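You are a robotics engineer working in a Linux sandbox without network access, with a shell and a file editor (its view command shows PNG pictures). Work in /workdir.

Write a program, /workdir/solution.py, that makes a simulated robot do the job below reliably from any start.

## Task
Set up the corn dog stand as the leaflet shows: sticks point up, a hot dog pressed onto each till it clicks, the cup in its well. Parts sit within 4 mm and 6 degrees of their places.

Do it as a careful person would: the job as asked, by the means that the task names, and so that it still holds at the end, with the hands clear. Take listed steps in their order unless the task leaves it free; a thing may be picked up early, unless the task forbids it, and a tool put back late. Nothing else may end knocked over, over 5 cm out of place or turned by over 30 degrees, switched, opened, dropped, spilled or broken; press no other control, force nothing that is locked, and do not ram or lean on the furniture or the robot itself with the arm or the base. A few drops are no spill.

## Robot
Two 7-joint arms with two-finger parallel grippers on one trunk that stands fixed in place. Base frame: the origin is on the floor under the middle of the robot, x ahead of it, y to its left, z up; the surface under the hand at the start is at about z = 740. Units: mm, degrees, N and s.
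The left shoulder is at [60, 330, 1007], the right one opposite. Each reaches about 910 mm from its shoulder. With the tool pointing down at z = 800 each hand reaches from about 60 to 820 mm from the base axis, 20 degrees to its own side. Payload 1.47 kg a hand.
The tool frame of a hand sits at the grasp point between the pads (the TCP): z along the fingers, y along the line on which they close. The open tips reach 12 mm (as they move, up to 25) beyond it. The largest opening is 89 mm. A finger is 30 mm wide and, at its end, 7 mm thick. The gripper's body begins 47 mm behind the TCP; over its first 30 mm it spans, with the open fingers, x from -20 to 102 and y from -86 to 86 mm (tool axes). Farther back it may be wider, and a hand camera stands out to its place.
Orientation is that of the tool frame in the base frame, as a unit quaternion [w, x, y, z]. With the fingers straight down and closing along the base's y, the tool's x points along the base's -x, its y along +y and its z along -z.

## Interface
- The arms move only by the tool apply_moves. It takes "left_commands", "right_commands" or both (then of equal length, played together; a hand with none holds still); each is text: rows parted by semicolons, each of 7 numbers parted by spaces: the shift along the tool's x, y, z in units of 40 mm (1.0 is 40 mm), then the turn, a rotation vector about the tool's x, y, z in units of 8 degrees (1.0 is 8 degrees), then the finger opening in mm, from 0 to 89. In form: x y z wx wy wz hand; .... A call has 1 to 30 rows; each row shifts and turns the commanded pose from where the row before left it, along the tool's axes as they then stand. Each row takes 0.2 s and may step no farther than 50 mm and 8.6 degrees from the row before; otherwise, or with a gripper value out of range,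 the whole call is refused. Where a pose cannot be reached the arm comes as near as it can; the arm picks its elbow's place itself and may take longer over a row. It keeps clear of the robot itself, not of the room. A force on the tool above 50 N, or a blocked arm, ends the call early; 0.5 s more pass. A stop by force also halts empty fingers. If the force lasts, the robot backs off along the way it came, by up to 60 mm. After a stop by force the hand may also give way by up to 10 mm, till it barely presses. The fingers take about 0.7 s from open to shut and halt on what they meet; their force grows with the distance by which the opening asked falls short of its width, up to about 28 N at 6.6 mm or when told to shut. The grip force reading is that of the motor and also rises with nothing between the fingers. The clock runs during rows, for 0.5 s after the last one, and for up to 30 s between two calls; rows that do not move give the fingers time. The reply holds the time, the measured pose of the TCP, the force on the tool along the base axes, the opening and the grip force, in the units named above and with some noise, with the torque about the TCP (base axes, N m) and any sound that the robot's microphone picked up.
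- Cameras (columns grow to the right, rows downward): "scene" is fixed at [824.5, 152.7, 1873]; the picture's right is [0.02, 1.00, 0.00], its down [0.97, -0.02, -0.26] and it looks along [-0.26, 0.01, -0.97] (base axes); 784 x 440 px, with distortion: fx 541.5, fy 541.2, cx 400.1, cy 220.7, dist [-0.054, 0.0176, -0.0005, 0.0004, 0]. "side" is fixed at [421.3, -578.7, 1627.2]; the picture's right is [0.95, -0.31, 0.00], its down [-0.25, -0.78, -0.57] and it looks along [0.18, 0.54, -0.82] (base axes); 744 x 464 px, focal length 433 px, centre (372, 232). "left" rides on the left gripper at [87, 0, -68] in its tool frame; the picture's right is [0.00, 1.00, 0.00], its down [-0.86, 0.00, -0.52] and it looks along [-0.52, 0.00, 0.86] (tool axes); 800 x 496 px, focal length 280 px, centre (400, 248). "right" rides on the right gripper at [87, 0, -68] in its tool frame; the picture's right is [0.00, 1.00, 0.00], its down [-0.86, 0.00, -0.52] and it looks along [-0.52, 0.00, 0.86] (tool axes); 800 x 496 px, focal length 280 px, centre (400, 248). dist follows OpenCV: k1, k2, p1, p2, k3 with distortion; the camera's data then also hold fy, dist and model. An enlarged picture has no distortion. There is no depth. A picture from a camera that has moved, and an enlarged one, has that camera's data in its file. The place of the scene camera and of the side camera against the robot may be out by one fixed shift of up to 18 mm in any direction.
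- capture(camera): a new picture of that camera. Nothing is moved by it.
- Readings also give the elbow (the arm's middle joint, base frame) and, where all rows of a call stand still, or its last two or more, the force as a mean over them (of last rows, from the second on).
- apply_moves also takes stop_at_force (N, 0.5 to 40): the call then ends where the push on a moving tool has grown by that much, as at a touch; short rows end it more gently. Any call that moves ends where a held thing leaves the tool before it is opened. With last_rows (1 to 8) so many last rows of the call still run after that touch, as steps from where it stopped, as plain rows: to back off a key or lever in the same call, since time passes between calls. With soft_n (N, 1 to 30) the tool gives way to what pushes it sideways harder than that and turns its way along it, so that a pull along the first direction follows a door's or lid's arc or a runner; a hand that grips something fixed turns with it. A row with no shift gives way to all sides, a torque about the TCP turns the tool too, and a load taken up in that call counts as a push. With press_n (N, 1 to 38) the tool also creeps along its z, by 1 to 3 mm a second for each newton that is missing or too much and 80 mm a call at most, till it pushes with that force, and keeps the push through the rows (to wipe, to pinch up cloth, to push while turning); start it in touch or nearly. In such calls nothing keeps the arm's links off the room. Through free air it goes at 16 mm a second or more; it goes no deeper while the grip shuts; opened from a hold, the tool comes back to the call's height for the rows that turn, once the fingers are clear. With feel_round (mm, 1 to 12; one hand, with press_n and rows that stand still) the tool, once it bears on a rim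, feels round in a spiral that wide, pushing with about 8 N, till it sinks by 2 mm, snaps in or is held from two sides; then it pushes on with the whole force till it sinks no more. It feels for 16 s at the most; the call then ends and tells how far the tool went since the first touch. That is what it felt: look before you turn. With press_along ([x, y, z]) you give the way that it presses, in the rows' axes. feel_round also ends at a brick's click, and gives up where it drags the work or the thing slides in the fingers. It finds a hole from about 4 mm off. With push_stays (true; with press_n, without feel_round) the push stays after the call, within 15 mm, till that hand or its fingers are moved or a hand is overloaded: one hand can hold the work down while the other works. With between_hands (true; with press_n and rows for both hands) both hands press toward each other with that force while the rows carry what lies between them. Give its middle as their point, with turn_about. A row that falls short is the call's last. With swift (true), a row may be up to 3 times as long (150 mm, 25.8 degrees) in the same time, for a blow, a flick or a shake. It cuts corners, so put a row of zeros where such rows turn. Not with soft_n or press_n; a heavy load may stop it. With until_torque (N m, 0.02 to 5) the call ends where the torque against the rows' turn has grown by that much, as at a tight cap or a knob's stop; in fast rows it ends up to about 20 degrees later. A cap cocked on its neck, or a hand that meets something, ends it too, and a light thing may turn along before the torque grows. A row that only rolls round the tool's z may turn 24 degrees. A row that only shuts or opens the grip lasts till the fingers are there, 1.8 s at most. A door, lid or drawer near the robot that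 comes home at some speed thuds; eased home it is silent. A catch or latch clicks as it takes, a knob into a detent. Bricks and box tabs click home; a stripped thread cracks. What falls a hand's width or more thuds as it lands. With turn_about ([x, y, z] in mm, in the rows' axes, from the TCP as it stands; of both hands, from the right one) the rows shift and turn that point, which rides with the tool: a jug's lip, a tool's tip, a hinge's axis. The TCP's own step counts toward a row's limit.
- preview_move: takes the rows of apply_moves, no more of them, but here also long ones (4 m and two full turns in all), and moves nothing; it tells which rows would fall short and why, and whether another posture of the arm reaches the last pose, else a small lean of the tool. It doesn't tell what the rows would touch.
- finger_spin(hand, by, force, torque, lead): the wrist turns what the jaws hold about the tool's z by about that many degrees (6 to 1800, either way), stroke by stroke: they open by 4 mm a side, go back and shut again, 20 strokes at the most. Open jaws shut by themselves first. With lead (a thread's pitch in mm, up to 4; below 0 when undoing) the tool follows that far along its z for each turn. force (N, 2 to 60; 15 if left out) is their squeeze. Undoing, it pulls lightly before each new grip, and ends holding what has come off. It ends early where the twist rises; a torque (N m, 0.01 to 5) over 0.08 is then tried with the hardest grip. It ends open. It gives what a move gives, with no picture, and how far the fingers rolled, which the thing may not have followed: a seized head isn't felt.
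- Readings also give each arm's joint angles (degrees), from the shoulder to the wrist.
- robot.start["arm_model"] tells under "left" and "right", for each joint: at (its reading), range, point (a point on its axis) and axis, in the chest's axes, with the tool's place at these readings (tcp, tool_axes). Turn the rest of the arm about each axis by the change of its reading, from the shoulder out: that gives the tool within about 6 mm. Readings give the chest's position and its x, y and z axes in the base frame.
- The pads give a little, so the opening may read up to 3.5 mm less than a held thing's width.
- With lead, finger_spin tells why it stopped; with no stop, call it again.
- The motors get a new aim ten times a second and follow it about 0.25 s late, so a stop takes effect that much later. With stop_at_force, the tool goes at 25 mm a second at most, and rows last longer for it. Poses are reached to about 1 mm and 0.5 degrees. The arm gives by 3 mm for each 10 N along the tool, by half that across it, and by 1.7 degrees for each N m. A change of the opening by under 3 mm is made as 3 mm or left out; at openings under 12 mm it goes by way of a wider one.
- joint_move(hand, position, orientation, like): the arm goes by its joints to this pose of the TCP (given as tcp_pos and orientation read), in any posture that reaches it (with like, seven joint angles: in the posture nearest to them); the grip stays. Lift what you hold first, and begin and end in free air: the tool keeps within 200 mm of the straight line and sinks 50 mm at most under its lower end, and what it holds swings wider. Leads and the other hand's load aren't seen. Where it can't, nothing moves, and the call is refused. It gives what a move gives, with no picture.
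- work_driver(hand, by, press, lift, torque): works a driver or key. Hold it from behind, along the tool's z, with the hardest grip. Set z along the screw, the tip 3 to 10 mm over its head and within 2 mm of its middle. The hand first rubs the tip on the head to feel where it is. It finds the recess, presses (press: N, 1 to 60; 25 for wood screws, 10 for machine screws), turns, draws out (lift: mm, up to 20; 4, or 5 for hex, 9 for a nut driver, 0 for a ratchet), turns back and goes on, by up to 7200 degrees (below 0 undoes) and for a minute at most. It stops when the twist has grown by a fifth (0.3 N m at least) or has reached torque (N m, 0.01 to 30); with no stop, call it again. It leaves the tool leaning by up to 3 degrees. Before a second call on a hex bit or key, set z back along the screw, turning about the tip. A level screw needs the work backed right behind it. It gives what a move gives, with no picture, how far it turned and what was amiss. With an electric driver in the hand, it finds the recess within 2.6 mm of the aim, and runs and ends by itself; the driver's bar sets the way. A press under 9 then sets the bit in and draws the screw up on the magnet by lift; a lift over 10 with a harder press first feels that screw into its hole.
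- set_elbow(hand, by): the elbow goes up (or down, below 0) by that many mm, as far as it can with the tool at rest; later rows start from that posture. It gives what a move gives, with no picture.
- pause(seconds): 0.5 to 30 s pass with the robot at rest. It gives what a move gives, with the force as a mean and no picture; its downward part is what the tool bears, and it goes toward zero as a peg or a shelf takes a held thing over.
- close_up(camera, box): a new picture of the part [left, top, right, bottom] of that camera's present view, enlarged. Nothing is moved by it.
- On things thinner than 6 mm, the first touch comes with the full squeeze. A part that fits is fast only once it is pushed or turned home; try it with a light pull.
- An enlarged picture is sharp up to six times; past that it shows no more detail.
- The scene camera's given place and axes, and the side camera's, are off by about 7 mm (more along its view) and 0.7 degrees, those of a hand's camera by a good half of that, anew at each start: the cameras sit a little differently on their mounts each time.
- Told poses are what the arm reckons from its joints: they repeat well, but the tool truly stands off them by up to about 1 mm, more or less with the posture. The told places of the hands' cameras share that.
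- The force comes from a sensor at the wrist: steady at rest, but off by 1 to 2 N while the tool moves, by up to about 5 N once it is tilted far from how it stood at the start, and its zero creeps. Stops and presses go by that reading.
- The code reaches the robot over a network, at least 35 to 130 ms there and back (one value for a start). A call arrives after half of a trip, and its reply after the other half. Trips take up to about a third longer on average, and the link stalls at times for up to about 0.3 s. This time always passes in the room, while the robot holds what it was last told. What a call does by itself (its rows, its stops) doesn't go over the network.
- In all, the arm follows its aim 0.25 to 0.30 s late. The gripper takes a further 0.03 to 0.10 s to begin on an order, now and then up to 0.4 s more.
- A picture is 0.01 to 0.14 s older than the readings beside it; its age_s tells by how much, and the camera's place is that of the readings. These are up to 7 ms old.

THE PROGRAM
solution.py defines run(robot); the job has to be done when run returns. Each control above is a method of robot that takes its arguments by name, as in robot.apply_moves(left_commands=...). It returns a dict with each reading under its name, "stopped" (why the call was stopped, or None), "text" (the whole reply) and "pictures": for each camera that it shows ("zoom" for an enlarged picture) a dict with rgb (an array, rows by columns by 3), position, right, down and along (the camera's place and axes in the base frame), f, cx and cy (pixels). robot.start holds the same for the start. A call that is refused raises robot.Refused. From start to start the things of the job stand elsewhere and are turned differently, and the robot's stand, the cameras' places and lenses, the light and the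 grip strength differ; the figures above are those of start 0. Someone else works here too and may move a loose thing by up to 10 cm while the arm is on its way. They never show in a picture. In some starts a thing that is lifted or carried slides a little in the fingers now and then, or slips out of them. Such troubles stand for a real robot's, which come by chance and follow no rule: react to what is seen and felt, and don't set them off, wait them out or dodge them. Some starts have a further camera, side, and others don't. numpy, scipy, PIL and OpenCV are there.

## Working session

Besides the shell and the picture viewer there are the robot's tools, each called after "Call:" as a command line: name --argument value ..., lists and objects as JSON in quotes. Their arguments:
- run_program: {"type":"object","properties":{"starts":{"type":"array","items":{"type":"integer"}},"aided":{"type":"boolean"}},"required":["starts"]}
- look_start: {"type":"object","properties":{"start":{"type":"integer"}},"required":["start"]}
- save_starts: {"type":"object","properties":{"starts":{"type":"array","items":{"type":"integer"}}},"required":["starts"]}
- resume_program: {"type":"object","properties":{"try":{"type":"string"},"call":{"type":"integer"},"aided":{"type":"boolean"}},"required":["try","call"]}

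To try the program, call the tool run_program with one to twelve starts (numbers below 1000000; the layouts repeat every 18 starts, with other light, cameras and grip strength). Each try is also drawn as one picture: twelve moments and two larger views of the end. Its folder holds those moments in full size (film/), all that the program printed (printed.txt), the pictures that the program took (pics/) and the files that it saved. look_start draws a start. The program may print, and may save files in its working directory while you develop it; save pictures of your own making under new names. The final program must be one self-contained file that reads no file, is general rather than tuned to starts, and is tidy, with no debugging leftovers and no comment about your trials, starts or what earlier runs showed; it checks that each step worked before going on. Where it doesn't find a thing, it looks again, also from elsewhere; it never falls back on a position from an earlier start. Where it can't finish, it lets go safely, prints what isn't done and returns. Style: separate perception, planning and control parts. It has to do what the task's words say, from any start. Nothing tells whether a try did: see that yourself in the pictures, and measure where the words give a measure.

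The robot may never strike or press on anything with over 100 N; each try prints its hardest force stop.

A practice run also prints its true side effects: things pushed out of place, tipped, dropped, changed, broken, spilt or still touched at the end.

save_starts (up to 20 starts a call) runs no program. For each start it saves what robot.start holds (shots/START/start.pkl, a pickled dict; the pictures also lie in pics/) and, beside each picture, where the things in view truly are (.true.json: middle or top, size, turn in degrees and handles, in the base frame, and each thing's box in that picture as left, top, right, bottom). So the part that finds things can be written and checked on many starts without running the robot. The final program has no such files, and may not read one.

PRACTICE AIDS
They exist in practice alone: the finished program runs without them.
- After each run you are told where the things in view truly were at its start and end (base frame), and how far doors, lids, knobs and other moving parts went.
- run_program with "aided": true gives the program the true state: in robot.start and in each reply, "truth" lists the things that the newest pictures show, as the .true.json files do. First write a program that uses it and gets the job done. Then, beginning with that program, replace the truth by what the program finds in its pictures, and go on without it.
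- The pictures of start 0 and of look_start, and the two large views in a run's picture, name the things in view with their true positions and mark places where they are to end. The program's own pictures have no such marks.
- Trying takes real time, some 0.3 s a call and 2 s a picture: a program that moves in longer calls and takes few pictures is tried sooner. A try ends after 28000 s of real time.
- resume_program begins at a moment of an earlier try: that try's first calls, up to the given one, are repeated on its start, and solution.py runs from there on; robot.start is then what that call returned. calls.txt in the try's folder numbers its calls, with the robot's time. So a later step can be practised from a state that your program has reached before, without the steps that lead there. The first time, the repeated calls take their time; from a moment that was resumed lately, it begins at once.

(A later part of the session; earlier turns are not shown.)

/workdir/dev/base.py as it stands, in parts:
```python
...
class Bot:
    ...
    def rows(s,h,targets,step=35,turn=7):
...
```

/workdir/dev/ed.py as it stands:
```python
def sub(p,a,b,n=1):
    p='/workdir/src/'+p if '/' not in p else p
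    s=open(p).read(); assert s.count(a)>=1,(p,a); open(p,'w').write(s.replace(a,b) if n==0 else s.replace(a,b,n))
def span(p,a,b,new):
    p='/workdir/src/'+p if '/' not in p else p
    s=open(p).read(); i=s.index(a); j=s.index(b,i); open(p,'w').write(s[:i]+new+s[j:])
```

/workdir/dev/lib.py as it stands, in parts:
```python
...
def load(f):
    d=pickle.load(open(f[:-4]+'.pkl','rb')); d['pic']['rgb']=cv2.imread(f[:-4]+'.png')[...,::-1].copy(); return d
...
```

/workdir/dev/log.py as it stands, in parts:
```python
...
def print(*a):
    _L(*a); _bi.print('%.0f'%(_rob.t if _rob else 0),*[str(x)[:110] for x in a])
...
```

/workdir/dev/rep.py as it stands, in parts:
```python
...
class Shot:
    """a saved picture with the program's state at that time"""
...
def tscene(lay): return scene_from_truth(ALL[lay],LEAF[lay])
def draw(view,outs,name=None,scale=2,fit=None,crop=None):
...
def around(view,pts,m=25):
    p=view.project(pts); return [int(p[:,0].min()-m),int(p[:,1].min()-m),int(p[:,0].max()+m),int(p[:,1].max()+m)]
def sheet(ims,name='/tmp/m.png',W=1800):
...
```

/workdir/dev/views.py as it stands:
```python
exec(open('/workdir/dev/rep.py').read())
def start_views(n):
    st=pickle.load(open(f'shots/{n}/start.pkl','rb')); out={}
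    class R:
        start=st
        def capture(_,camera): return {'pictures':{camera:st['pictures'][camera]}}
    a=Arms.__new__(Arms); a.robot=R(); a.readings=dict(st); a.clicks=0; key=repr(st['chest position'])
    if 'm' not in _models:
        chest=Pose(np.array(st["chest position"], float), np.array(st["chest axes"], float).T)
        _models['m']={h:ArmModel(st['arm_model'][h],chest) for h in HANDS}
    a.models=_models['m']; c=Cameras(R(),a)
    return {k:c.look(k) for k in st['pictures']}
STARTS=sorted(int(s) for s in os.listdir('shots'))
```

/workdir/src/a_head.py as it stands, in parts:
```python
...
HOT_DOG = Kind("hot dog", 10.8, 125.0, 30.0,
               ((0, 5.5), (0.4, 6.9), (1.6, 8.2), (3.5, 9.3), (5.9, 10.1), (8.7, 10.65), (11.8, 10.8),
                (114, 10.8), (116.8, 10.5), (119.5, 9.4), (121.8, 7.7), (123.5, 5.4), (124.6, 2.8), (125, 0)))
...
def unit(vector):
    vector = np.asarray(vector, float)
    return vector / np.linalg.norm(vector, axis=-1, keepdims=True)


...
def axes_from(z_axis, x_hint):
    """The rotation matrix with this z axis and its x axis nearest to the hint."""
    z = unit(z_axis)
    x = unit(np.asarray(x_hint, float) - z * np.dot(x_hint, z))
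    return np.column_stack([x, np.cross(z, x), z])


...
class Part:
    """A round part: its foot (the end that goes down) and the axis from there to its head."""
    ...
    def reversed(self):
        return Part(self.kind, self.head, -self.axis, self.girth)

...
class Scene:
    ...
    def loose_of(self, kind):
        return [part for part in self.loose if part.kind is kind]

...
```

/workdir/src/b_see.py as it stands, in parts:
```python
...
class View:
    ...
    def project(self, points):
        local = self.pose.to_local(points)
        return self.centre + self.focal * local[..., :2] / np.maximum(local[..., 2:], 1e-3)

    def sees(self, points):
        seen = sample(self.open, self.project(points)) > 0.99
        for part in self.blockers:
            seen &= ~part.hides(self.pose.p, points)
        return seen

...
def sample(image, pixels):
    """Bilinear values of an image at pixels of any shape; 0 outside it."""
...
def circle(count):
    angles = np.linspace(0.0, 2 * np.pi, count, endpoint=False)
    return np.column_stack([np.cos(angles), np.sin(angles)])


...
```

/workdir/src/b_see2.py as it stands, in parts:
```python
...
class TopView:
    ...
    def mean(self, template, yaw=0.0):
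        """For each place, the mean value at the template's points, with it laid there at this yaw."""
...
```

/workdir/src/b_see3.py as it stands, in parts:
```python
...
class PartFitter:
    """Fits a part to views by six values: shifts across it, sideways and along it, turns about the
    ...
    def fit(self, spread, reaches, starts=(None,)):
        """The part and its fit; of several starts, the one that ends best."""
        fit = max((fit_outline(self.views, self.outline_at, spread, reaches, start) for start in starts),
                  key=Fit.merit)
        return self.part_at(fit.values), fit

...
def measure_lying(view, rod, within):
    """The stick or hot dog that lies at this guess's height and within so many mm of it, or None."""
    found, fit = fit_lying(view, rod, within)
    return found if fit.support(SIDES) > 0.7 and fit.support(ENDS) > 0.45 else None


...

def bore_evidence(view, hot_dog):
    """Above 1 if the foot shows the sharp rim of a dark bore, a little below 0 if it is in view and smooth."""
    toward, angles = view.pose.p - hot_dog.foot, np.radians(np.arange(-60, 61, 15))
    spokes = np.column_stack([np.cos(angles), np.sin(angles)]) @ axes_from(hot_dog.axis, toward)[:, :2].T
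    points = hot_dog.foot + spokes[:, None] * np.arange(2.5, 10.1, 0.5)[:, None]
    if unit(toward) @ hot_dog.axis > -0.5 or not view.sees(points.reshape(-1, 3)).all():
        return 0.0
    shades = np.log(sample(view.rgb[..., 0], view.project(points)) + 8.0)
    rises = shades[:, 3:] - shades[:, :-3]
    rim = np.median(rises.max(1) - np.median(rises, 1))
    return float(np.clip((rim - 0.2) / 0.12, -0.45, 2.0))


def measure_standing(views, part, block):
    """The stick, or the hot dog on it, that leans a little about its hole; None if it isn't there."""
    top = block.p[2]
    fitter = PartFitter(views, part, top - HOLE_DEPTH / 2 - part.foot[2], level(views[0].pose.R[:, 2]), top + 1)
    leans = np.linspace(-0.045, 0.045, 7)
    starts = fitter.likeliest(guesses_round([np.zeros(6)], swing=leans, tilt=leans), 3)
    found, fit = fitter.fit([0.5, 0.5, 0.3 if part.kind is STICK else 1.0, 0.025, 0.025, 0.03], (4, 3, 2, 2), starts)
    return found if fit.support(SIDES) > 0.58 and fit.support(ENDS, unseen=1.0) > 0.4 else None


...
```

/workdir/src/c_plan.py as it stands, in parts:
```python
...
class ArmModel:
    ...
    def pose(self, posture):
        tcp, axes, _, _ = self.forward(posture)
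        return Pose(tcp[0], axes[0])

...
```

View /tmp/m.png

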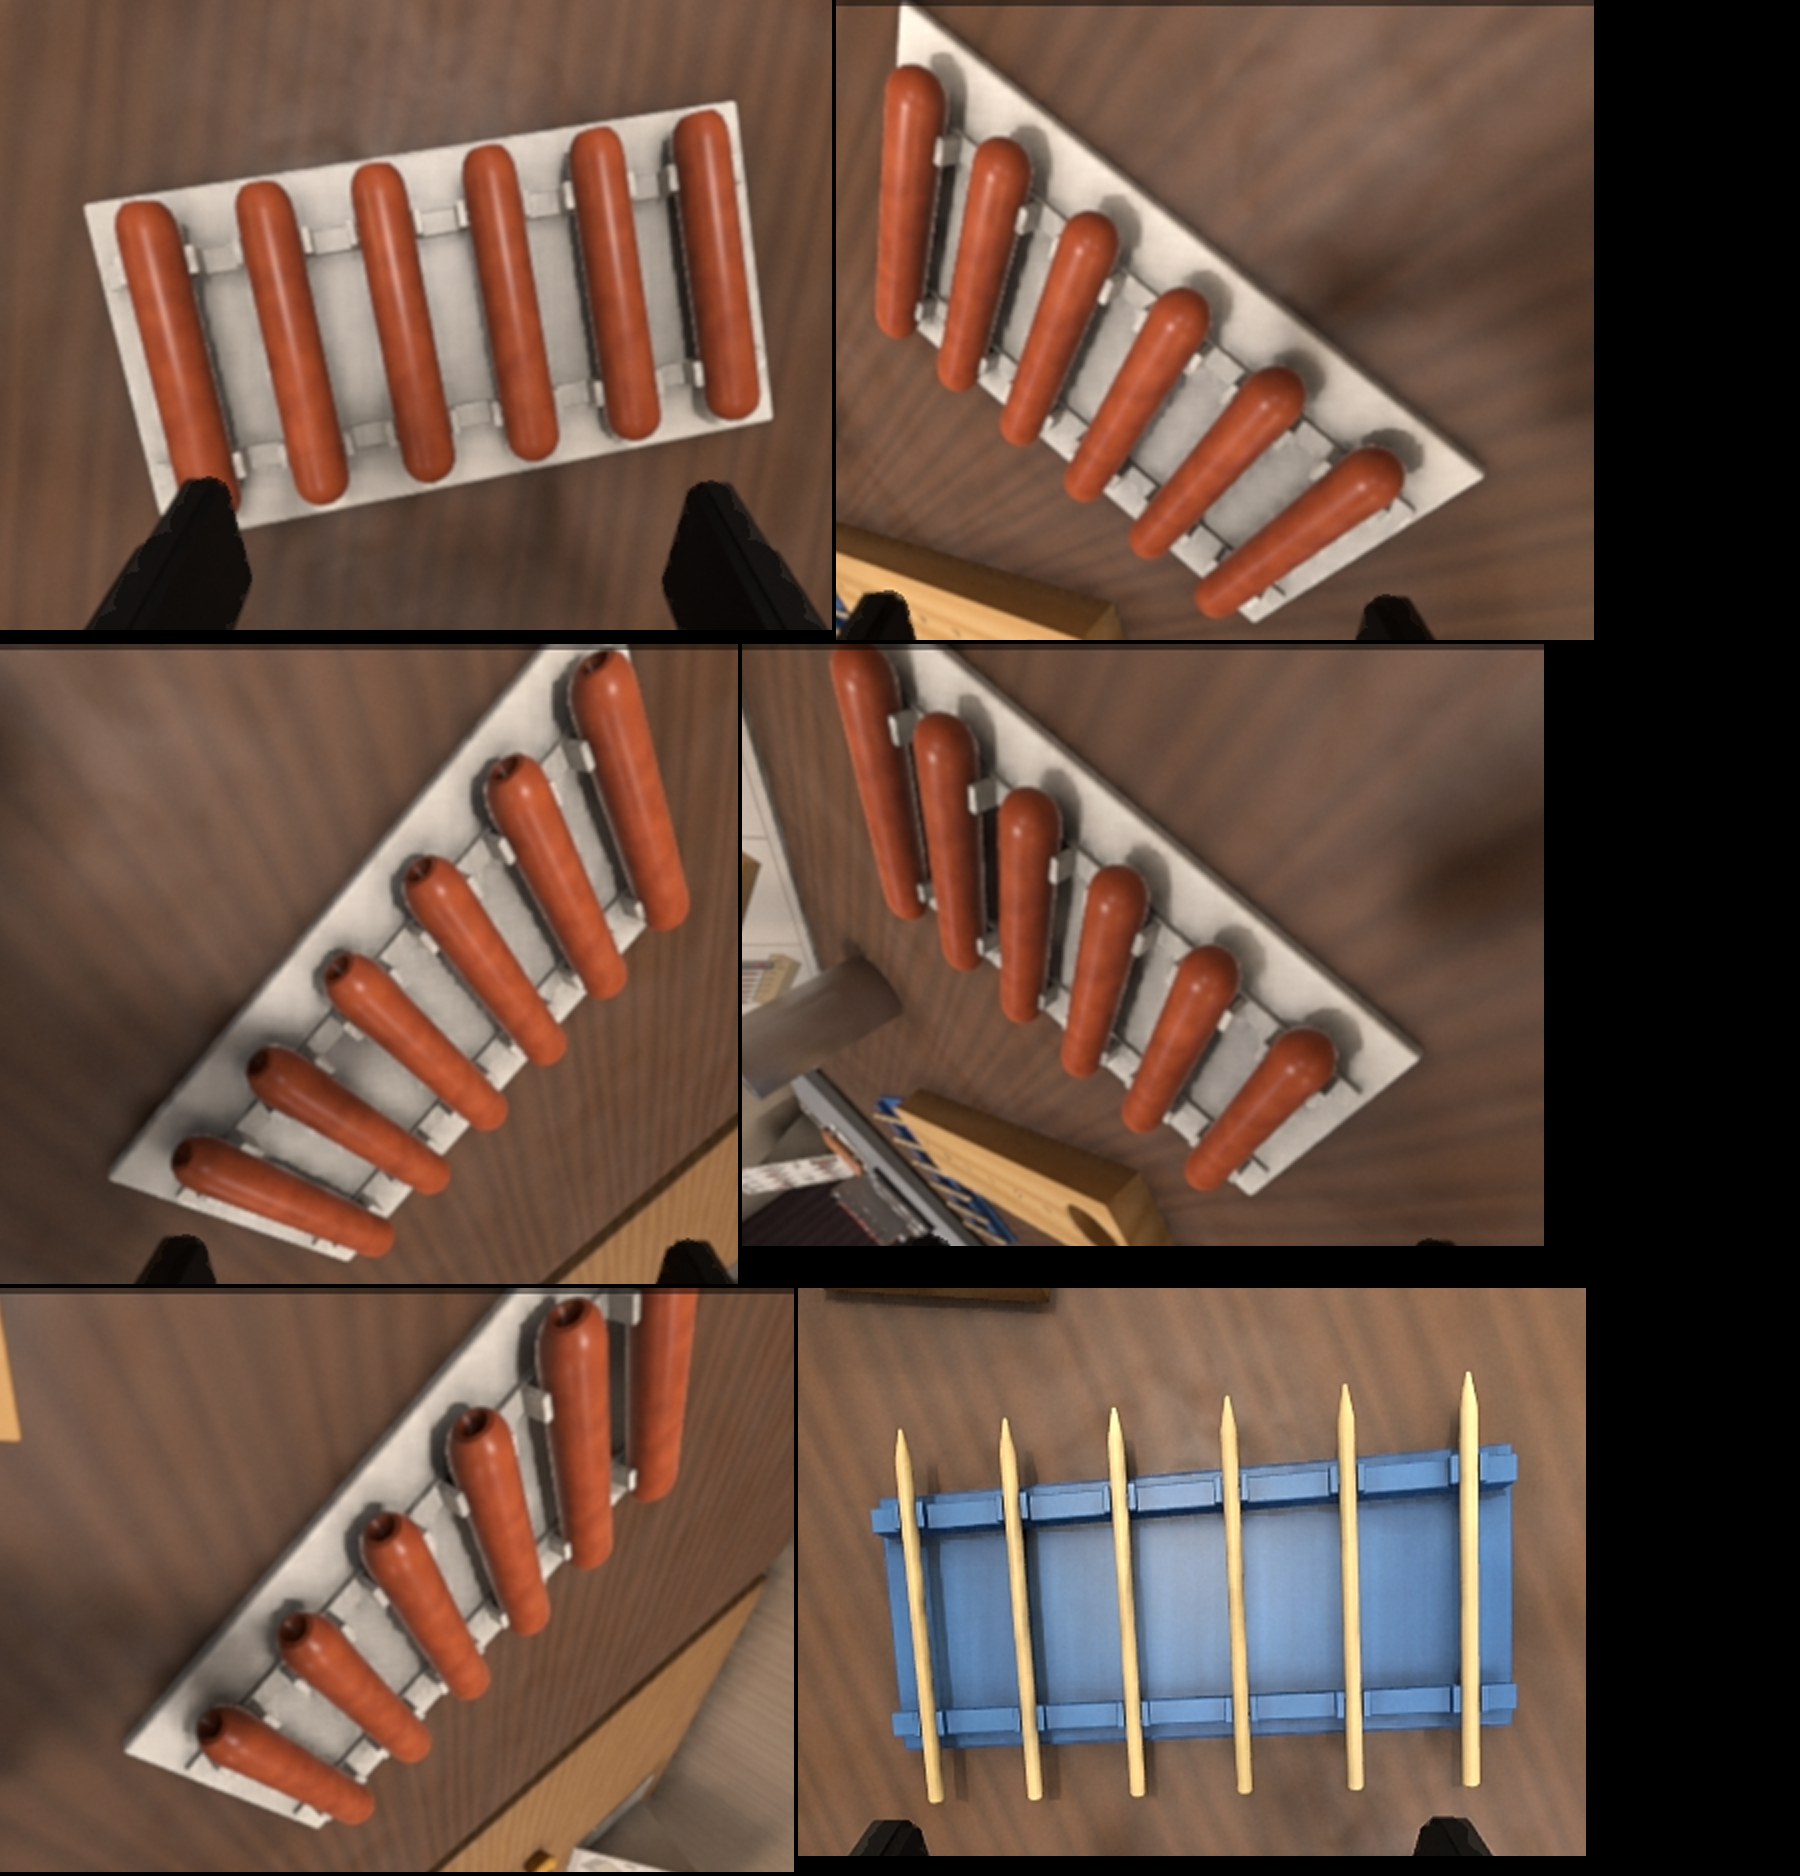

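```bash
cd /workdir && cat src/e_control.py; grep -n "class Cameras" -A48 src/*.py | grep -v "^src/e_control" | cut -d- -f3- | head -70; grep -ln "close_up" dev/*.py
```

```text
# ======================================================================================
# Control: the arms and the cameras
# ======================================================================================

class Setback(Exception):
    """A step didn't work; the job looks at the table again and tries anew."""


class NoWay(Setback):
    """An arm can't get to a posture."""

    def __init__(self, hand, posture):
        super().__init__(f"the {hand} arm finds no way")
        self.posture = posture


Push = enum.Enum("Push", "CLICKED RESISTED MET_NOTHING")


class Arms:
    """Moves the hands and keeps their latest readings."""

    ROW_TURN = np.radians(5.0)
    GIVE = 1.2          # how far the aim has to go beyond a touch for each newton, at the most

    def __init__(self, robot):
        self.robot, self.readings = robot, dict(robot.start)
        chest = Pose(np.array(robot.start["chest position"], float), np.array(robot.start["chest axes"], float).T)
        self.models = {hand: ArmModel(robot.start["arm_model"][hand], chest) for hand in HANDS}
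        self.opening = {hand: 89.0 for hand in HANDS}
        self.aim = {hand: self.pose(hand) for hand in HANDS}     # under load a hand stands off its aim
        self.clicks = 0

    def note(self, reply):
        self.readings.update(reply)
        self.clicks += any(sound in str(reply.get("heard")) for sound in ("snap", "click"))
        return reply

    def pose(self, hand):
        w, x, y, z = self.readings[f"{hand}_orientation"]
        return Pose(np.array(self.readings[f"{hand}_tcp_pos"], float), Rotation.from_quat([x, y, z, w]).as_matrix())

    def posture(self, hand):
        return np.radians(self.readings[f"{hand}_joint angles"])

    def width(self, hand):
        return self.readings[f"{hand}_width"]

    def _rows(self, hand, steps, **options):
        rows = np.column_stack([steps[:, :3] / 40.0, np.degrees(steps[:, 3:]) / 8.0,
                                np.full(len(steps), self.opening[hand])])
        commands = ";".join(" ".join(f"{value:.5f}" for value in row) for row in rows)
        return self.note(self.robot.apply_moves(**{f"{hand}_commands": commands}, **options))

    def fingers(self, hand, opening):
        if opening != self.opening[hand]:
            self.opening[hand] = opening
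            self._rows(hand, np.zeros((2, 6)))

    def move(self, hand, goal, step=12.0, stop_at=None, loaded=False):
        """Go straight to the goal, or till the push has grown by stop_at; True if the hand got there."""
        start = self.aim[hand] if loaded else self.pose(hand)
        shift, twist = goal.p - start.p, Rotation.from_matrix(start.R.T @ goal.R).as_rotvec()
        count = int(np.clip(np.ceil(max(np.linalg.norm(shift) / step, np.linalg.norm(twist) / self.ROW_TURN)), 1, 30))
        steps = np.array([[*(shift @ start.R @ turn(twist * row / count)), *twist] for row in range(count)]) / count
        reply = self._rows(hand, steps, **({"stop_at_force": stop_at} if stop_at else {}))
        self.aim[hand] = self.pose(hand) if reply["stopped"] else goal
        return not reply["stopped"]

    def move_to_height(self, hand, z, **options):
        """Go straight up or down from where the hand is aimed."""
        return self.move(hand, self.aim[hand].shifted((z - self.aim[hand].p[2]) * UP), loaded=True, **options)

    def push_till_click(self, hand, seat, forces):
        """From a touch, push down past the seat with each of these forces in turn till a click is heard."""
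        clicks = self.clicks
        for force in forces:
            depth = min(self.pose(hand).p[2], seat.p[2]) - self.GIVE * force
            went_on = self.move_to_height(hand, depth, step=2.0, stop_at=force)
            if self.clicks > clicks:
                return Push.CLICKED
            if went_on and self.readings[f"{hand}_force"][2] < 5.0:
                return Push.MET_NOTHING
        return Push.RESISTED

    def swing(self, hand, posture, pose=None, splits=3):
        """Go by the joints to the posture; a move that is refused is made in two halves."""
        pose = pose or self.models[hand].pose(posture)
        x, y, z, w = Rotation.from_matrix(pose.R).as_quat().tolist()
        try:
            reply = self.note(self.robot.joint_move(hand=hand, position=pose.p.tolist(), orientation=[w, x, y, z],
                                                    like=np.degrees(posture).tolist()))
        except self.robot.Refused as refusal:
            if not splits:
                raise NoWay(hand, posture) from refusal
            self.swing(hand, (self.posture(hand) + posture) / 2, None, splits - 1)
            self.swing(hand, posture, pose, splits - 1)
            return
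        self.aim[hand] = self.pose(hand)
        if reply["stopped"]:
            raise Setback(f"the {hand} arm was stopped on its way ({reply['stopped']})")


class Cameras:
    """Takes pictures, with the robot's own parts left out of them."""

    def __init__(self, robot, arms):
        self.robot, self.arms = robot, arms
        pictures = robot.start["pictures"]
        self.fixed = {name: told_pose(pictures[name]) for name in ("scene", "side") if name in pictures}
        self.mounts = {hand: arms.pose(hand).inverse() @ told_pose(pictures[hand]) for hand in HANDS}
        self.calibrated = set()

    def look(self, camera):
        picture = self.arms.note(self.robot.capture(camera=camera))["pictures"][camera]
        pose = self.fixed.get(camera) or self.arms.pose(camera) @ self.mounts[camera]
        solids = []
        for hand in HANDS:
            centres, radii = hand_balls(self.arms.width(hand))
            margin = 0.5 if camera == hand and hand in self.calibrated else 5.0
            solids += list(ball_solids(self.arms.pose(hand).to_base(centres), radii + margin))
            if camera != hand:
                links, radii = self.arms.models[hand].link_balls(self.arms.posture(hand))
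                solids += list(ball_solids(links[0], radii))
        return View(picture, pose).without(*solids)
dev/aided1.py
dev/base.py
```

```bash
cd /workdir && grep -n "close_up" -B2 -A6 dev/base.py dev/aided1.py | head -50; grep -l "zoom" runs/00[1-9]*/calls.txt 2>/dev/null | head -3; ls runs/00*/pics/*zoom* 2>/dev/null | head -5; f=$(ls runs/00*/pics/*zoom*.json 2>/dev/null | head -1); cat $f; cat dev/truth.py
```

```text
dev/base.py-44-        return pic
dev/base.py-45-    def zoom(s,c,box,name=None):
dev/base.py:46:        rep=s.r.close_up(camera=c,box=[int(v) for v in box]); pic=rep['pictures']['zoom']
dev/base.py-47-        if name: s.save(name,pic)
dev/base.py-48-        return pic
dev/base.py-49-def project(pic,P):
dev/base.py-50-    d=np.asarray(P,float)-pic['position']; z=d@pic['along']
dev/base.py-51-    return np.stack([pic['cx']+pic['f']*(d@pic['right'])/z,pic['cy']+pic['f']*(d@pic['down'])/z],-1)
dev/base.py-52-def jmove(b,K,h,p,R,like=None):
--
dev/aided1.py-53-        d=P-pic['position']; u=pic['cx']+pic['f']*(d@pic['right'])/(d@pic['along']); v=pic['cy']+pic['f']*(d@pic['down'])/(d@pic['along'])
dev/aided1.py-54-        hv=half*0.62; u=np.clip(u,half,800-half); v=np.clip(v,hv,496-hv)
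dev/aided1.py:55:        rep=s.r.close_up(camera=c,box=[int(u-half),int(v-hv),int(u+half),int(v+hv)]); s.save(name,rep['pictures']['zoom'],rep)
dev/aided1.py-56-    def show(s,name,P):
dev/aided1.py-57-        c=[t for t in s.truth if t['name']==name]
dev/aided1.py-58-        if c:
dev/aided1.py-59-            t=min(c,key=lambda t:np.linalg.norm(np.array(t['centre'])-P)); print('     truth',t['name'],t['centre'],t['yaw'],t['tilt'],t['foot_top_z'],'expected',P)
dev/aided1.py-60-def plan(pl,h,part,goal,travel,without):
dev/aided1.py-61-    kind=part.kind; best=None
runs/002_start0/pics/001_zoom.json
runs/002_start0/pics/001_zoom.png
runs/002_start0/pics/004_zoom.json
runs/002_start0/pics/004_zoom.png
runs/002_start0/pics/012_zoom.json
{"position": [421.3, -578.7, 1627.2], "right": [0.9517, -0.307, 0.0], "down": [-0.2518, -0.7804, -0.5723], "along": [0.1757, 0.5447, -0.82], "f": 837.6, "cx": 37.5, "cy": 293.9, "age_s": 0.046}def scene_from_truth(things, leaf=None):
    sc=Scene()
    groups={'pointed stick':[], 'hot dog':[]}
    for t in things:
        c=np.array(t['centre'],float)
        if t['name']=='skewer block': sc.block=flat_pose(c[0],c[1],776,np.radians(t['yaw']))
        elif t['name']=='dipping cup': sc.loose.append(Part(CUP,c-UP*65,UP))
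        elif t['name'] in groups and not any(np.allclose(c,o) for o in groups[t['name']]): groups[t['name']].append(c)
    for n,kind in (('pointed stick',STICK),('hot dog',HOT_DOG)):
        P=np.array(sorted(groups[n],key=lambda c:c[0])); d=unit(P[-1]-P[0]); m=P.mean(0)
        sc.trays[TRAY_OF[kind]]=flat_pose(m[0],m[1],740,bearing(d)); u=np.cross(d,UP)
        for c in P:
            c[2]=740+TRAY_OF[kind].part_height
            sc.loose.append(Part(kind,c-u*kind.length/2,u))
    if leaf is not None:
        a,b=np.array(leaf,float); m=(a+b)/2; d=b-a; n=np.array([d[1],-d[0]]); n*=np.sign(n[0]); sc.leaflet=flat_pose(m[0],m[1],740,bearing(n))
    return sc
LEAF={0:[(851,121),(855,-314)],1:[(884,196),(910,-232)],2:[(769,-201),(730,217)],3:[(757,129),(781,-294)],4:[(882,202),(881,-211)],5:[(750,235),(783,-173)],6:[(875,231),(888,-190)],7:[(870,213),(859,-216)],8:[(694,399),(778,-17)],9:[(863,39),(884,-382)],10:[(729,-135),(763,286)],11:[(742,230),(795,-175)],12:[(762,-197),(744,231)],13:[(781,-114),(751,308)],14:[(894,121),(894,-307)],15:[(926,-170),(908,253)],16:[(801,-141),(755,284)],17:[(794,138),(798,-289)]}
def shot_truth(s):
    import json,glob
    th=[]
    for f in glob.glob(f'/workdir/shots/{s}/pics/*.true.json'): th+=json.load(open(f))['things']
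    return th
```

```bash
cd /workdir && cat > /tmp/bore.py <<'E'
exec(open('/workdir/dev/views.py').read())
part=int(sys.argv[1]); rows=[]
for run in sorted(glob.glob('runs/01[3-9]*')+glob.glob('runs/02[5-9]*'))[part::2]:
    F=[f for f in sorted(glob.glob(run+'/0[01][0-9]_*.pkl')) if 'rods_on_tray' in f or 'with_foot' in f]
    try: S=[s for s in (Shot('',f) for f in F) if s.camera=='right']
    except Exception as e: continue
    if not S: continue
    rods=[measure_lying(S[0].view,r,8.0) for r in tscene(S[0].lay).loose_of(HOT_DOG)]
    for s in S[1:]:
        v=s.view
        for r in filter(None,rods):
            for isfoot,q in ((1,r),(0,Part(HOT_DOG,r.head-1.0*r.axis,-r.axis))):
                c=-unit(v.pose.p-q.foot)@q.axis
                if c<0.3: continue
                ax=axes_from(q.axis,v.pose.p-q.foot)
                if not v.sees(q.foot+10*circle(8)@ax[:,:2].T).all(): continue
                old=bore_evidence(v,q)
                fr=PartFitter([v],q,pivot=0.0,across=v.pose.p-q.foot); q2=fr.fit([1,1,1.5,0.005,0.005,0.01],(3,2))[0]
                ray=unit(q2.foot-v.pose.p); side=ax[:,1]; up=np.cross(side,ray); up*=np.sign(up@ax[:,0])
                g=np.arange(-12,12.1,0.5); P=q2.foot+g[:,None,None]*up+g[None,:,None]*side
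                rows.append((s.f[5:20],isfoot,c,np.linalg.norm(q2.foot-v.pose.p),old,sample(v.rgb,v.project(P))))
pickle.dump(rows,open('/tmp/bore%d.pkl'%part,'wb'))
E
export OMP_NUM_THREADS=1; python /tmp/bore.py 0 & python /tmp/bore.py 1; wait
cat > /tmp/bs.py <<'E'
import pickle,numpy as np,cv2
np.set_printoptions(precision=2,suppress=True,linewidth=200)
R=pickle.load(open('/tmp/bore0.pkl','rb'))+pickle.load(open('/tmp/bore1.pkl','rb'))
Fo=[r for r in R if r[1]]; He=[r for r in R if not r[1]]; print(len(Fo),len(He),np.percentile([r[2] for r in Fo],[0,10,50,90]),np.percentile([r[4] for r in Fo if r[2]>.5],[0,5,25,50]),np.percentile([r[4] for r in He],[50,95,100]))
rng=np.random.default_rng(0); Fo.sort(key=lambda r:r[4]+rng.random()*.3)
def row(L): return np.hstack([np.pad(cv2.resize(r[5][::-1].astype(np.uint8),None,fx=2,fy=2),((1,1),(1,1),(0,0))) for r in L])
He=[He[i] for i in rng.permutation(len(He))]
cv2.imwrite('/tmp/m.png',np.vstack([row(Fo[i*16:i*16+16]) for i in (0,1,2,8)]+[row(He[i*16:i*16+16]) for i in range(2)])[...,::-1])
E
python /tmp/bs.py
```

```text
368 667 [0.38 0.46 0.61 0.69] [-0.45 -0.27  0.95  1.85] [-0.45  0.    0.  ]
```

View /tmp/m.png

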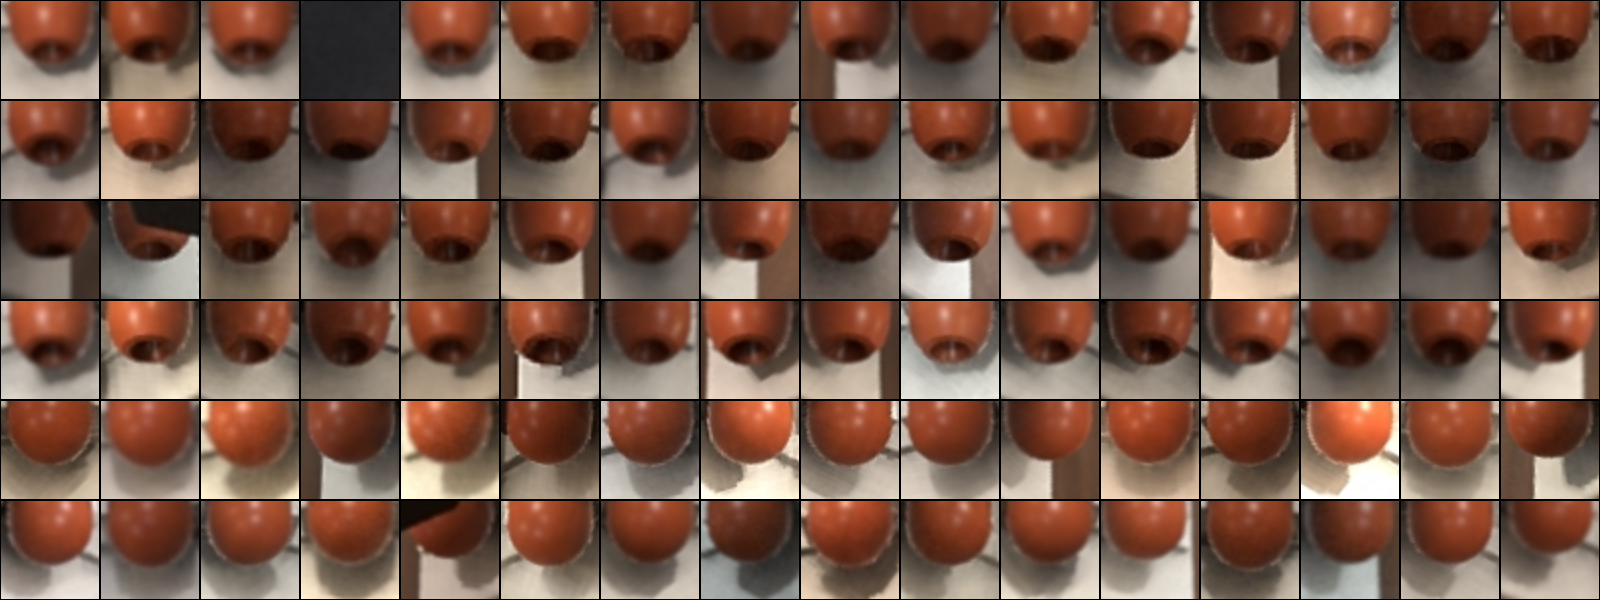

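```bash
cd /workdir && cat > /tmp/bs2.py <<'E'
import pickle,numpy as np,cv2
from scipy import ndimage
np.set_printoptions(precision=2,suppress=True,linewidth=200)
R=pickle.load(open('/tmp/bore0.pkl','rb'))+pickle.load(open('/tmp/bore1.pkl','rb'))
R=[r for r in R if r[2]>0.42 and r[5][30:40,20:28,0].mean()>1.3*r[5][30:40,20:28,1].mean()]
y=np.array([r[1] for r in R])==1; print(y.sum(),(~y).sum())
def prof(r,ch,angs,rad):
    a=np.radians(angs)[:,None]; u=rad*np.cos(a)*r[2]; s=rad*np.sin(a)
    return np.log(ndimage.map_coordinates(r[5][...,ch],[24+2*u,24+2*s],order=1)+8)
def rep(n,f):
    f=np.array(f); print('%-28s'%n,'foot',np.percentile(f[y],[0,1,5,50]),'head',np.percentile(f[~y],[50,95,99,100]),'sep %.2f'%((np.percentile(f[y],2)-np.percentile(f[~y],99))/f[~y].std()))
rad=np.arange(0,12.1,0.5); A=np.arange(-60,61,15)
for ch in (0,1):
  P=np.array([prof(r,ch,A,rad) for r in R])
  print(np.median(P[y],1).mean(0)-np.median(P[y],1).mean(0)[-1]); print(np.median(P[~y],1).mean(0)-np.median(P[~y],1).mean(0)[-1])
  for k in (3,5,7):
    d=P[:,:,k:]-P[:,:,:-k]
    rep('ch%d rise%d-med'%(ch,k),np.median(d[:,:,4:18-k//2].max(2)-np.median(d,2),1))
    rep('ch%d rise%d'%(ch,k),np.median(d[:,:,4:18-k//2].max(2),1))
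    rep('ch%d rise%d-min'%(ch,k),np.median(d[:,:,4:18-k//2].max(2)-d.min(2),1))
    rep('ch%d rise%d-first'%(ch,k),np.median(d[:,:,4:18-k//2].max(2)-d[:,:,0],1))
    dd=np.median(d,1); rep('ch%d med first%d'%(ch,k),dd[:,4:18-k//2].max(1)-dd[:,0])
E
python /tmp/bs2.py
```

```text
350 657
[-0.93 -0.97 -1.02 -1.06 -1.09 -1.1  -1.09 -1.02 -0.89 -0.7  -0.52 -0.4  -0.32 -0.25 -0.17 -0.09 -0.03 -0.01 -0.   -0.   -0.   -0.    0.    0.    0.  ]
[-0.3  -0.29 -0.28 -0.26 -0.25 -0.23 -0.21 -0.19 -0.17 -0.15 -0.13 -0.12 -0.1  -0.09 -0.07 -0.06 -0.05 -0.04 -0.04 -0.03 -0.03 -0.02 -0.02 -0.01  0.  ]
ch0 rise3-med                foot [0.12 0.15 0.21 0.49] head [0.03 0.04 0.05 0.06] sep 13.68
ch0 rise3                    foot [0.19 0.22 0.27 0.57] head [0.07 0.1  0.11 0.13] sep 7.89
ch0 rise3-min                foot [0.23 0.26 0.38 0.75] head [0.07 0.1  0.12 1.03] sep 3.40
ch0 rise3-first              foot [0.17 0.21 0.3  0.71] head [0.02 0.07 0.09 0.19] sep 5.75
ch0 med first3               foot [0.17 0.21 0.3  0.7 ] head [0.02 0.06 0.09 0.2 ] sep 6.03
ch0 rise5-med                foot [0.14 0.2  0.25 0.54] head [0.03 0.05 0.06 0.07] sep 15.21
ch0 rise5                    foot [0.31 0.34 0.4  0.78] head [0.11 0.15 0.17 0.2 ] sep 7.15
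ch0 rise5-min                foot [0.29 0.39 0.51 0.96] head [0.09 0.13 0.16 1.39] sep 4.05
ch0 rise5-first              foot [0.25 0.32 0.42 0.96] head [0.02 0.09 0.12 0.25] sep 7.27
ch0 med first5               foot [0.25 0.34 0.43 0.94] head [0.02 0.09 0.12 0.22] sep 6.96
ch0 rise7-med                foot [0.15 0.21 0.26 0.54] head [0.04 0.06 0.07 0.17] sep 12.05
ch0 rise7                    foot [0.41 0.42 0.5  0.94] head [0.14 0.2  0.23 0.27] sep 6.38
ch0 rise7-min                foot [0.37 0.45 0.56 1.05] head [0.1  0.14 0.18 1.52] sep 4.43
ch0 rise7-first              foot [0.23 0.32 0.43 1.01] head [0.02 0.09 0.12 0.3 ] sep 6.16
ch0 med first7               foot [0.27 0.35 0.44 1.02] head [0.01 0.09 0.14 0.26] sep 5.98
[-0.85 -0.91 -0.98 -1.06 -1.14 -1.22 -1.29 -1.28 -1.13 -0.87 -0.63 -0.5  -0.44 -0.38 -0.28 -0.16 -0.09 -0.07 -0.06 -0.06 -0.04 -0.02  0.    0.01  0.  ]
[-0.39 -0.38 -0.37 -0.36 -0.35 -0.33 -0.32 -0.3  -0.28 -0.26 -0.24 -0.22 -0.2  -0.19 -0.17 -0.16 -0.15 -0.13 -0.12 -0.11 -0.09 -0.06 -0.02  0.01  0.  ]
ch1 rise3-med                foot [0.16 0.2  0.26 0.69] head [0.04 0.07 0.1  0.12] sep 8.07
ch1 rise3                    foot [0.23 0.26 0.34 0.78] head [0.09 0.13 0.15 0.17] sep 6.47
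ch1 rise3-min                foot [0.37 0.4  0.59 1.12] head [0.1  0.18 0.23 1.17] sep 3.70
ch1 rise3-first              foot [0.19 0.33 0.4  0.98] head [0.06 0.14 0.19 0.48] sep 3.53
ch1 med first3               foot [0.19 0.28 0.4  0.97] head [0.04 0.12 0.17 0.43] sep 3.67
ch1 rise5-med                foot [0.22 0.26 0.33 0.7 ] head [0.05 0.08 0.11 0.16] sep 9.41
ch1 rise5                    foot [0.35 0.39 0.48 0.96] head [0.13 0.19 0.21 0.24] sep 7.08
ch1 rise5-min                foot [0.49 0.6  0.77 1.38] head [0.13 0.21 0.26 1.52] sep 5.13
ch1 rise5-first              foot [0.34 0.52 0.62 1.28] head [0.07 0.18 0.24 0.57] sep 5.17
ch1 med first5               foot [0.34 0.46 0.6  1.27] head [0.05 0.16 0.23 0.53] sep 4.74
ch1 rise7-med                foot [0.22 0.28 0.34 0.72] head [0.05 0.09 0.11 0.22] sep 9.53
ch1 rise7                    foot [0.39 0.5  0.59 1.14] head [0.17 0.25 0.27 0.28] sep 6.52
ch1 rise7-min                foot [0.44 0.64 0.84 1.54] head [0.14 0.22 0.31 1.52] sep 4.89
ch1 rise7-first              foot [0.43 0.56 0.75 1.53] head [0.07 0.19 0.27 0.71] sep 4.77
ch1 med first7               foot [0.42 0.54 0.76 1.52] head [0.05 0.17 0.28 0.68] sep 4.55
```

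```bash
cd /workdir && cat > /tmp/e.py <<'E'
exec(open('/workdir/dev/ed.py').read())
span('b_see3.py','def bore_evidence','def measure_standing','''def bore_evidence(view, hot_dog):
    """Above 1 if the foot shows the sharp rim of a dark bore, a little below 0 if it is in view and smooth."""
    toward, angles = view.pose.p - hot_dog.foot, np.radians(np.arange(-60, 61, 15))
    spokes = np.column_stack([np.cos(angles), np.sin(angles)]) @ axes_from(hot_dog.axis, toward)[:, :2].T
    points = hot_dog.foot + spokes[:, None] * np.arange(0.0, 12.1, 0.5)[:, None]
    if unit(toward) @ hot_dog.axis > -0.45 or not view.sees(points.reshape(-1, 3)).all():
        return 0.0
    shades = np.log(sample(view.rgb[..., 0], view.project(points)) + 8.0)
    rises = shades[:, 5:] - shades[:, :-5]
    rim = np.median(rises[:, 4:16].max(1) - np.median(rises, 1))
    return float(np.clip((rim - 0.11) / 0.08, -0.6, 2.0))


''')
E
python /tmp/e.py; cat > /tmp/bore2.py <<'E'
exec(open('/workdir/dev/views.py').read())
part=int(sys.argv[1]); Fo=[];He=[]
for run in sorted(glob.glob('runs/01[3-9]*')+glob.glob('runs/02[5-9]*'))[part::2]:
    F=[f for f in sorted(glob.glob(run+'/0[01][0-9]_*.pkl')) if 'rods_on_tray' in f or 'with_foot' in f]
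    try: S=[s for s in (Shot('',f) for f in F) if s.camera=='right']
    except Exception as e: continue
    if not S: continue
    T=tscene(S[0].lay).loose_of(HOT_DOG)
    for r in T:
        for flip in (0,1):
            q=measure_lying(S[0].view,r.reversed() if flip else r,8.0)
            if not q: continue
            q=q.reversed() if flip else q
            for s in S[1:]:
                a,b=bore_evidence(s.view,q),bore_evidence(s.view,q.reversed())
                if a: Fo.append((a,s.f[5:22]))
                if b: He.append((b,s.f[5:22]))
print(len(Fo),[(round(a,2),b) for a,b in sorted(Fo)[:8]],np.percentile([a for a,b in Fo],[1,5,10])); print(len(He),[(round(a,2),b) for a,b in sorted(He)[-5:]])
E
export OMP_NUM_THREADS=1; python /tmp/bore2.py 0 & python /tmp/bore2.py 1; wait; n=$(grep -n "020_rods" runs/025_start111/log.txt | cut -d: -f1); sed -n "$n,$((n+22))p" runs/025_start111/log.txt | cut -c1-150 | sed 's/  */ /g'
```

```text
288 [(-0.6, '019_start108/010_'), (-0.6, '019_start108/010_'), (0.82, '017_start54/010_w'), (1.35, '025_start110/009_'), (1.39, '019_start108/008_'), (1.77, '018_start54/008_w'), (1.78, '019_start108/008_'), (1.83, '016_start41/008_w')] [1.3 2.  2. ]
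614 [(-0.38, '013_start2/008_wi'), (-0.38, '015_start18/007_w'), (-0.3, '016_start44/007_w'), (-0.29, '013_start2/019_wi'), (-0.2, '015_start18/007_w')]
392 [(0.67, '025_start111/011_'), (0.9, '019_start107/008_'), (1.02, '019_start107/010_'), (1.04, '019_start107/010_'), (1.14, '025_start111/011_'), (1.18, '019_start107/010_'), (1.25, '025_start109/009_'), (1.26, '025_start113/009_')] [1.1 2.  2. ]
693 [(-0.32, '019_start101/009_'), (-0.3, '019_start101/011_'), (-0.29, '019_start101/011_'), (-0.1, '019_start101/007_'), (0.09, '015_start33/012_w')]
 55 PIC 020_rods_on_tray left
 . find_tray [524. 270. 740.] 159.0 
 . measure_tray [523.9 270.4 740. ] 157.7 
 . measure_lying stick mid [543.3 263.2 760.7] ax [22. 53. 0.] g0.98 67/74 4/11 11/11 0/0 v[-0.3 -0.3 -5.7 -2.2 0. -2.1] 
 . foot_evidence -2.50 74/74 11/11 11/11 0/0 v[-0.3 -0.1 0.7 -0. -0. -1.8] 
 . measure_lying stick mid [543.1 262.5 760.4] ax [-22. -53. -0.] g0.96 74/74 11/11 11/11 0/0 v[-0.3 -0.1 0.7 -0. -0. -1.8] 
 . measure_lying stick mid [503.4 279.6 760.7] ax [22. 53. 0.] g0.98 65/74 4/11 11/11 0/0 v[-0.3 0.7 1.7 -0.3 0. -2.4] 
 . foot_evidence -2.00 70/74 11/11 11/11 0/0 v[-0.3 -0. 0.8 0. -0. -2.3] 
 . measure_lying stick mid [503.1 278.9 760.4] ax [-22. -53. -0.] g0.95 70/74 11/11 11/11 0/0 v[-0.3 -0. 0.8 0. -0. -2.3] 
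 . measure_lying stick mid [583.1 246.9 760.9] ax [22. 53. 0.] g0.98 66/74 7/11 11/11 0/0 v[-0.1 0. 0.2 -0.3 0. -1.6] 
 . foot_evidence -1.50 70/74 11/11 11/11 0/0 v[-0.3 -0.1 0.8 0. -0. -1.5] 
 . measure_lying stick mid [583. 246.1 760.6] ax [-22. -53. -0.] g0.97 70/74 11/11 11/11 0/0 v[-0.3 -0.1 0.8 0. -0. -1.5] 
 . measure_lying stick mid [463.5 295.9 760.7] ax [22. 53. 0.] g0.97 68/74 4/11 11/11 0/0 v[-0.3 0.8 0.2 -0.3 0. -3. ] 
 . foot_evidence -2.33 74/74 11/11 11/11 0/0 v[-0.3 0.1 0.7 -0. -0. -2.6] 
 . measure_lying stick mid [463.1 295.3 760.5] ax [-22. -53. -0.] g0.94 74/74 11/11 11/11 0/0 v[-0.3 0.1 0.7 -0. -0. -2.6] 
 . measure_lying stick mid [428.9 324.8 761.1] ax [22. 53. -0.] g0.97 69/74 7/11 8/11 0/0 v[ 0.1 0.1 9.7 -0.3 -0. -2.7] 
 . foot_evidence 0.33 74/74 1/11 8/11 0/0 v[-0. 0. 12.1 0. 0. -1.6] 
 56 98.1 J travel<with_foot_first l [440.4 373.8 842. ] F [ 0.6 -0.2 -0.8] w 88.7 0.0 
 57 PIC 021_with_foot_first left
 . foot_evidence -2.67 74/74 11/11 11/11 0/0 v[-0.6 -0.2 14.2 0. -0. -1.5] 
 . measure_lying None 74/74 1/11 8/11 0/0 v[-0. 0. 12.1 0. 0. -1.6] 
 . measure_lying stick mid [623.3 230.4 760.8] ax [22. 53. 0.] g0.98 64/74 6/11 11/11 0/0 v[-0.2 -2. -3.5 -0.4 0. -2.2] 
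 . foot_evidence -1.67 70/74 11/11 11/11 0/0 v[-0.3 -0.2 0.6 0.1 -0. -2.6] 
```

```bash
cd /workdir && cat > /tmp/a.py <<'E'
exec(open('/workdir/dev/views.py').read())
ims=[draw(Shot('019_start108',10).view,[],scale=1)]
for n in (68,73): 
    s=Shot('025_start114',n); c=np.array([829,134,769.]); ims.append(draw(s.view,[],scale=3 if n==68 else 2,crop=around(s.view,c+np.array([[90,90,0],[-90,-90,0],[90,-90,0],[-90,90,0]]),10)))
for n in (70,71,72,74,76):
    s=Shot('025_start114',n); c=np.array([829,134,769.]); ims.append(draw(s.view,[],scale=2,crop=around(s.view,c+np.array([[90,90,0],[-90,-90,0],[90,-90,0],[-90,90,0]]),10)))
sheet([i for i in ims if i.size],W=1500)
E
OMP_NUM_THREADS=1 python /tmp/a.py
```

```text
(no output)
```

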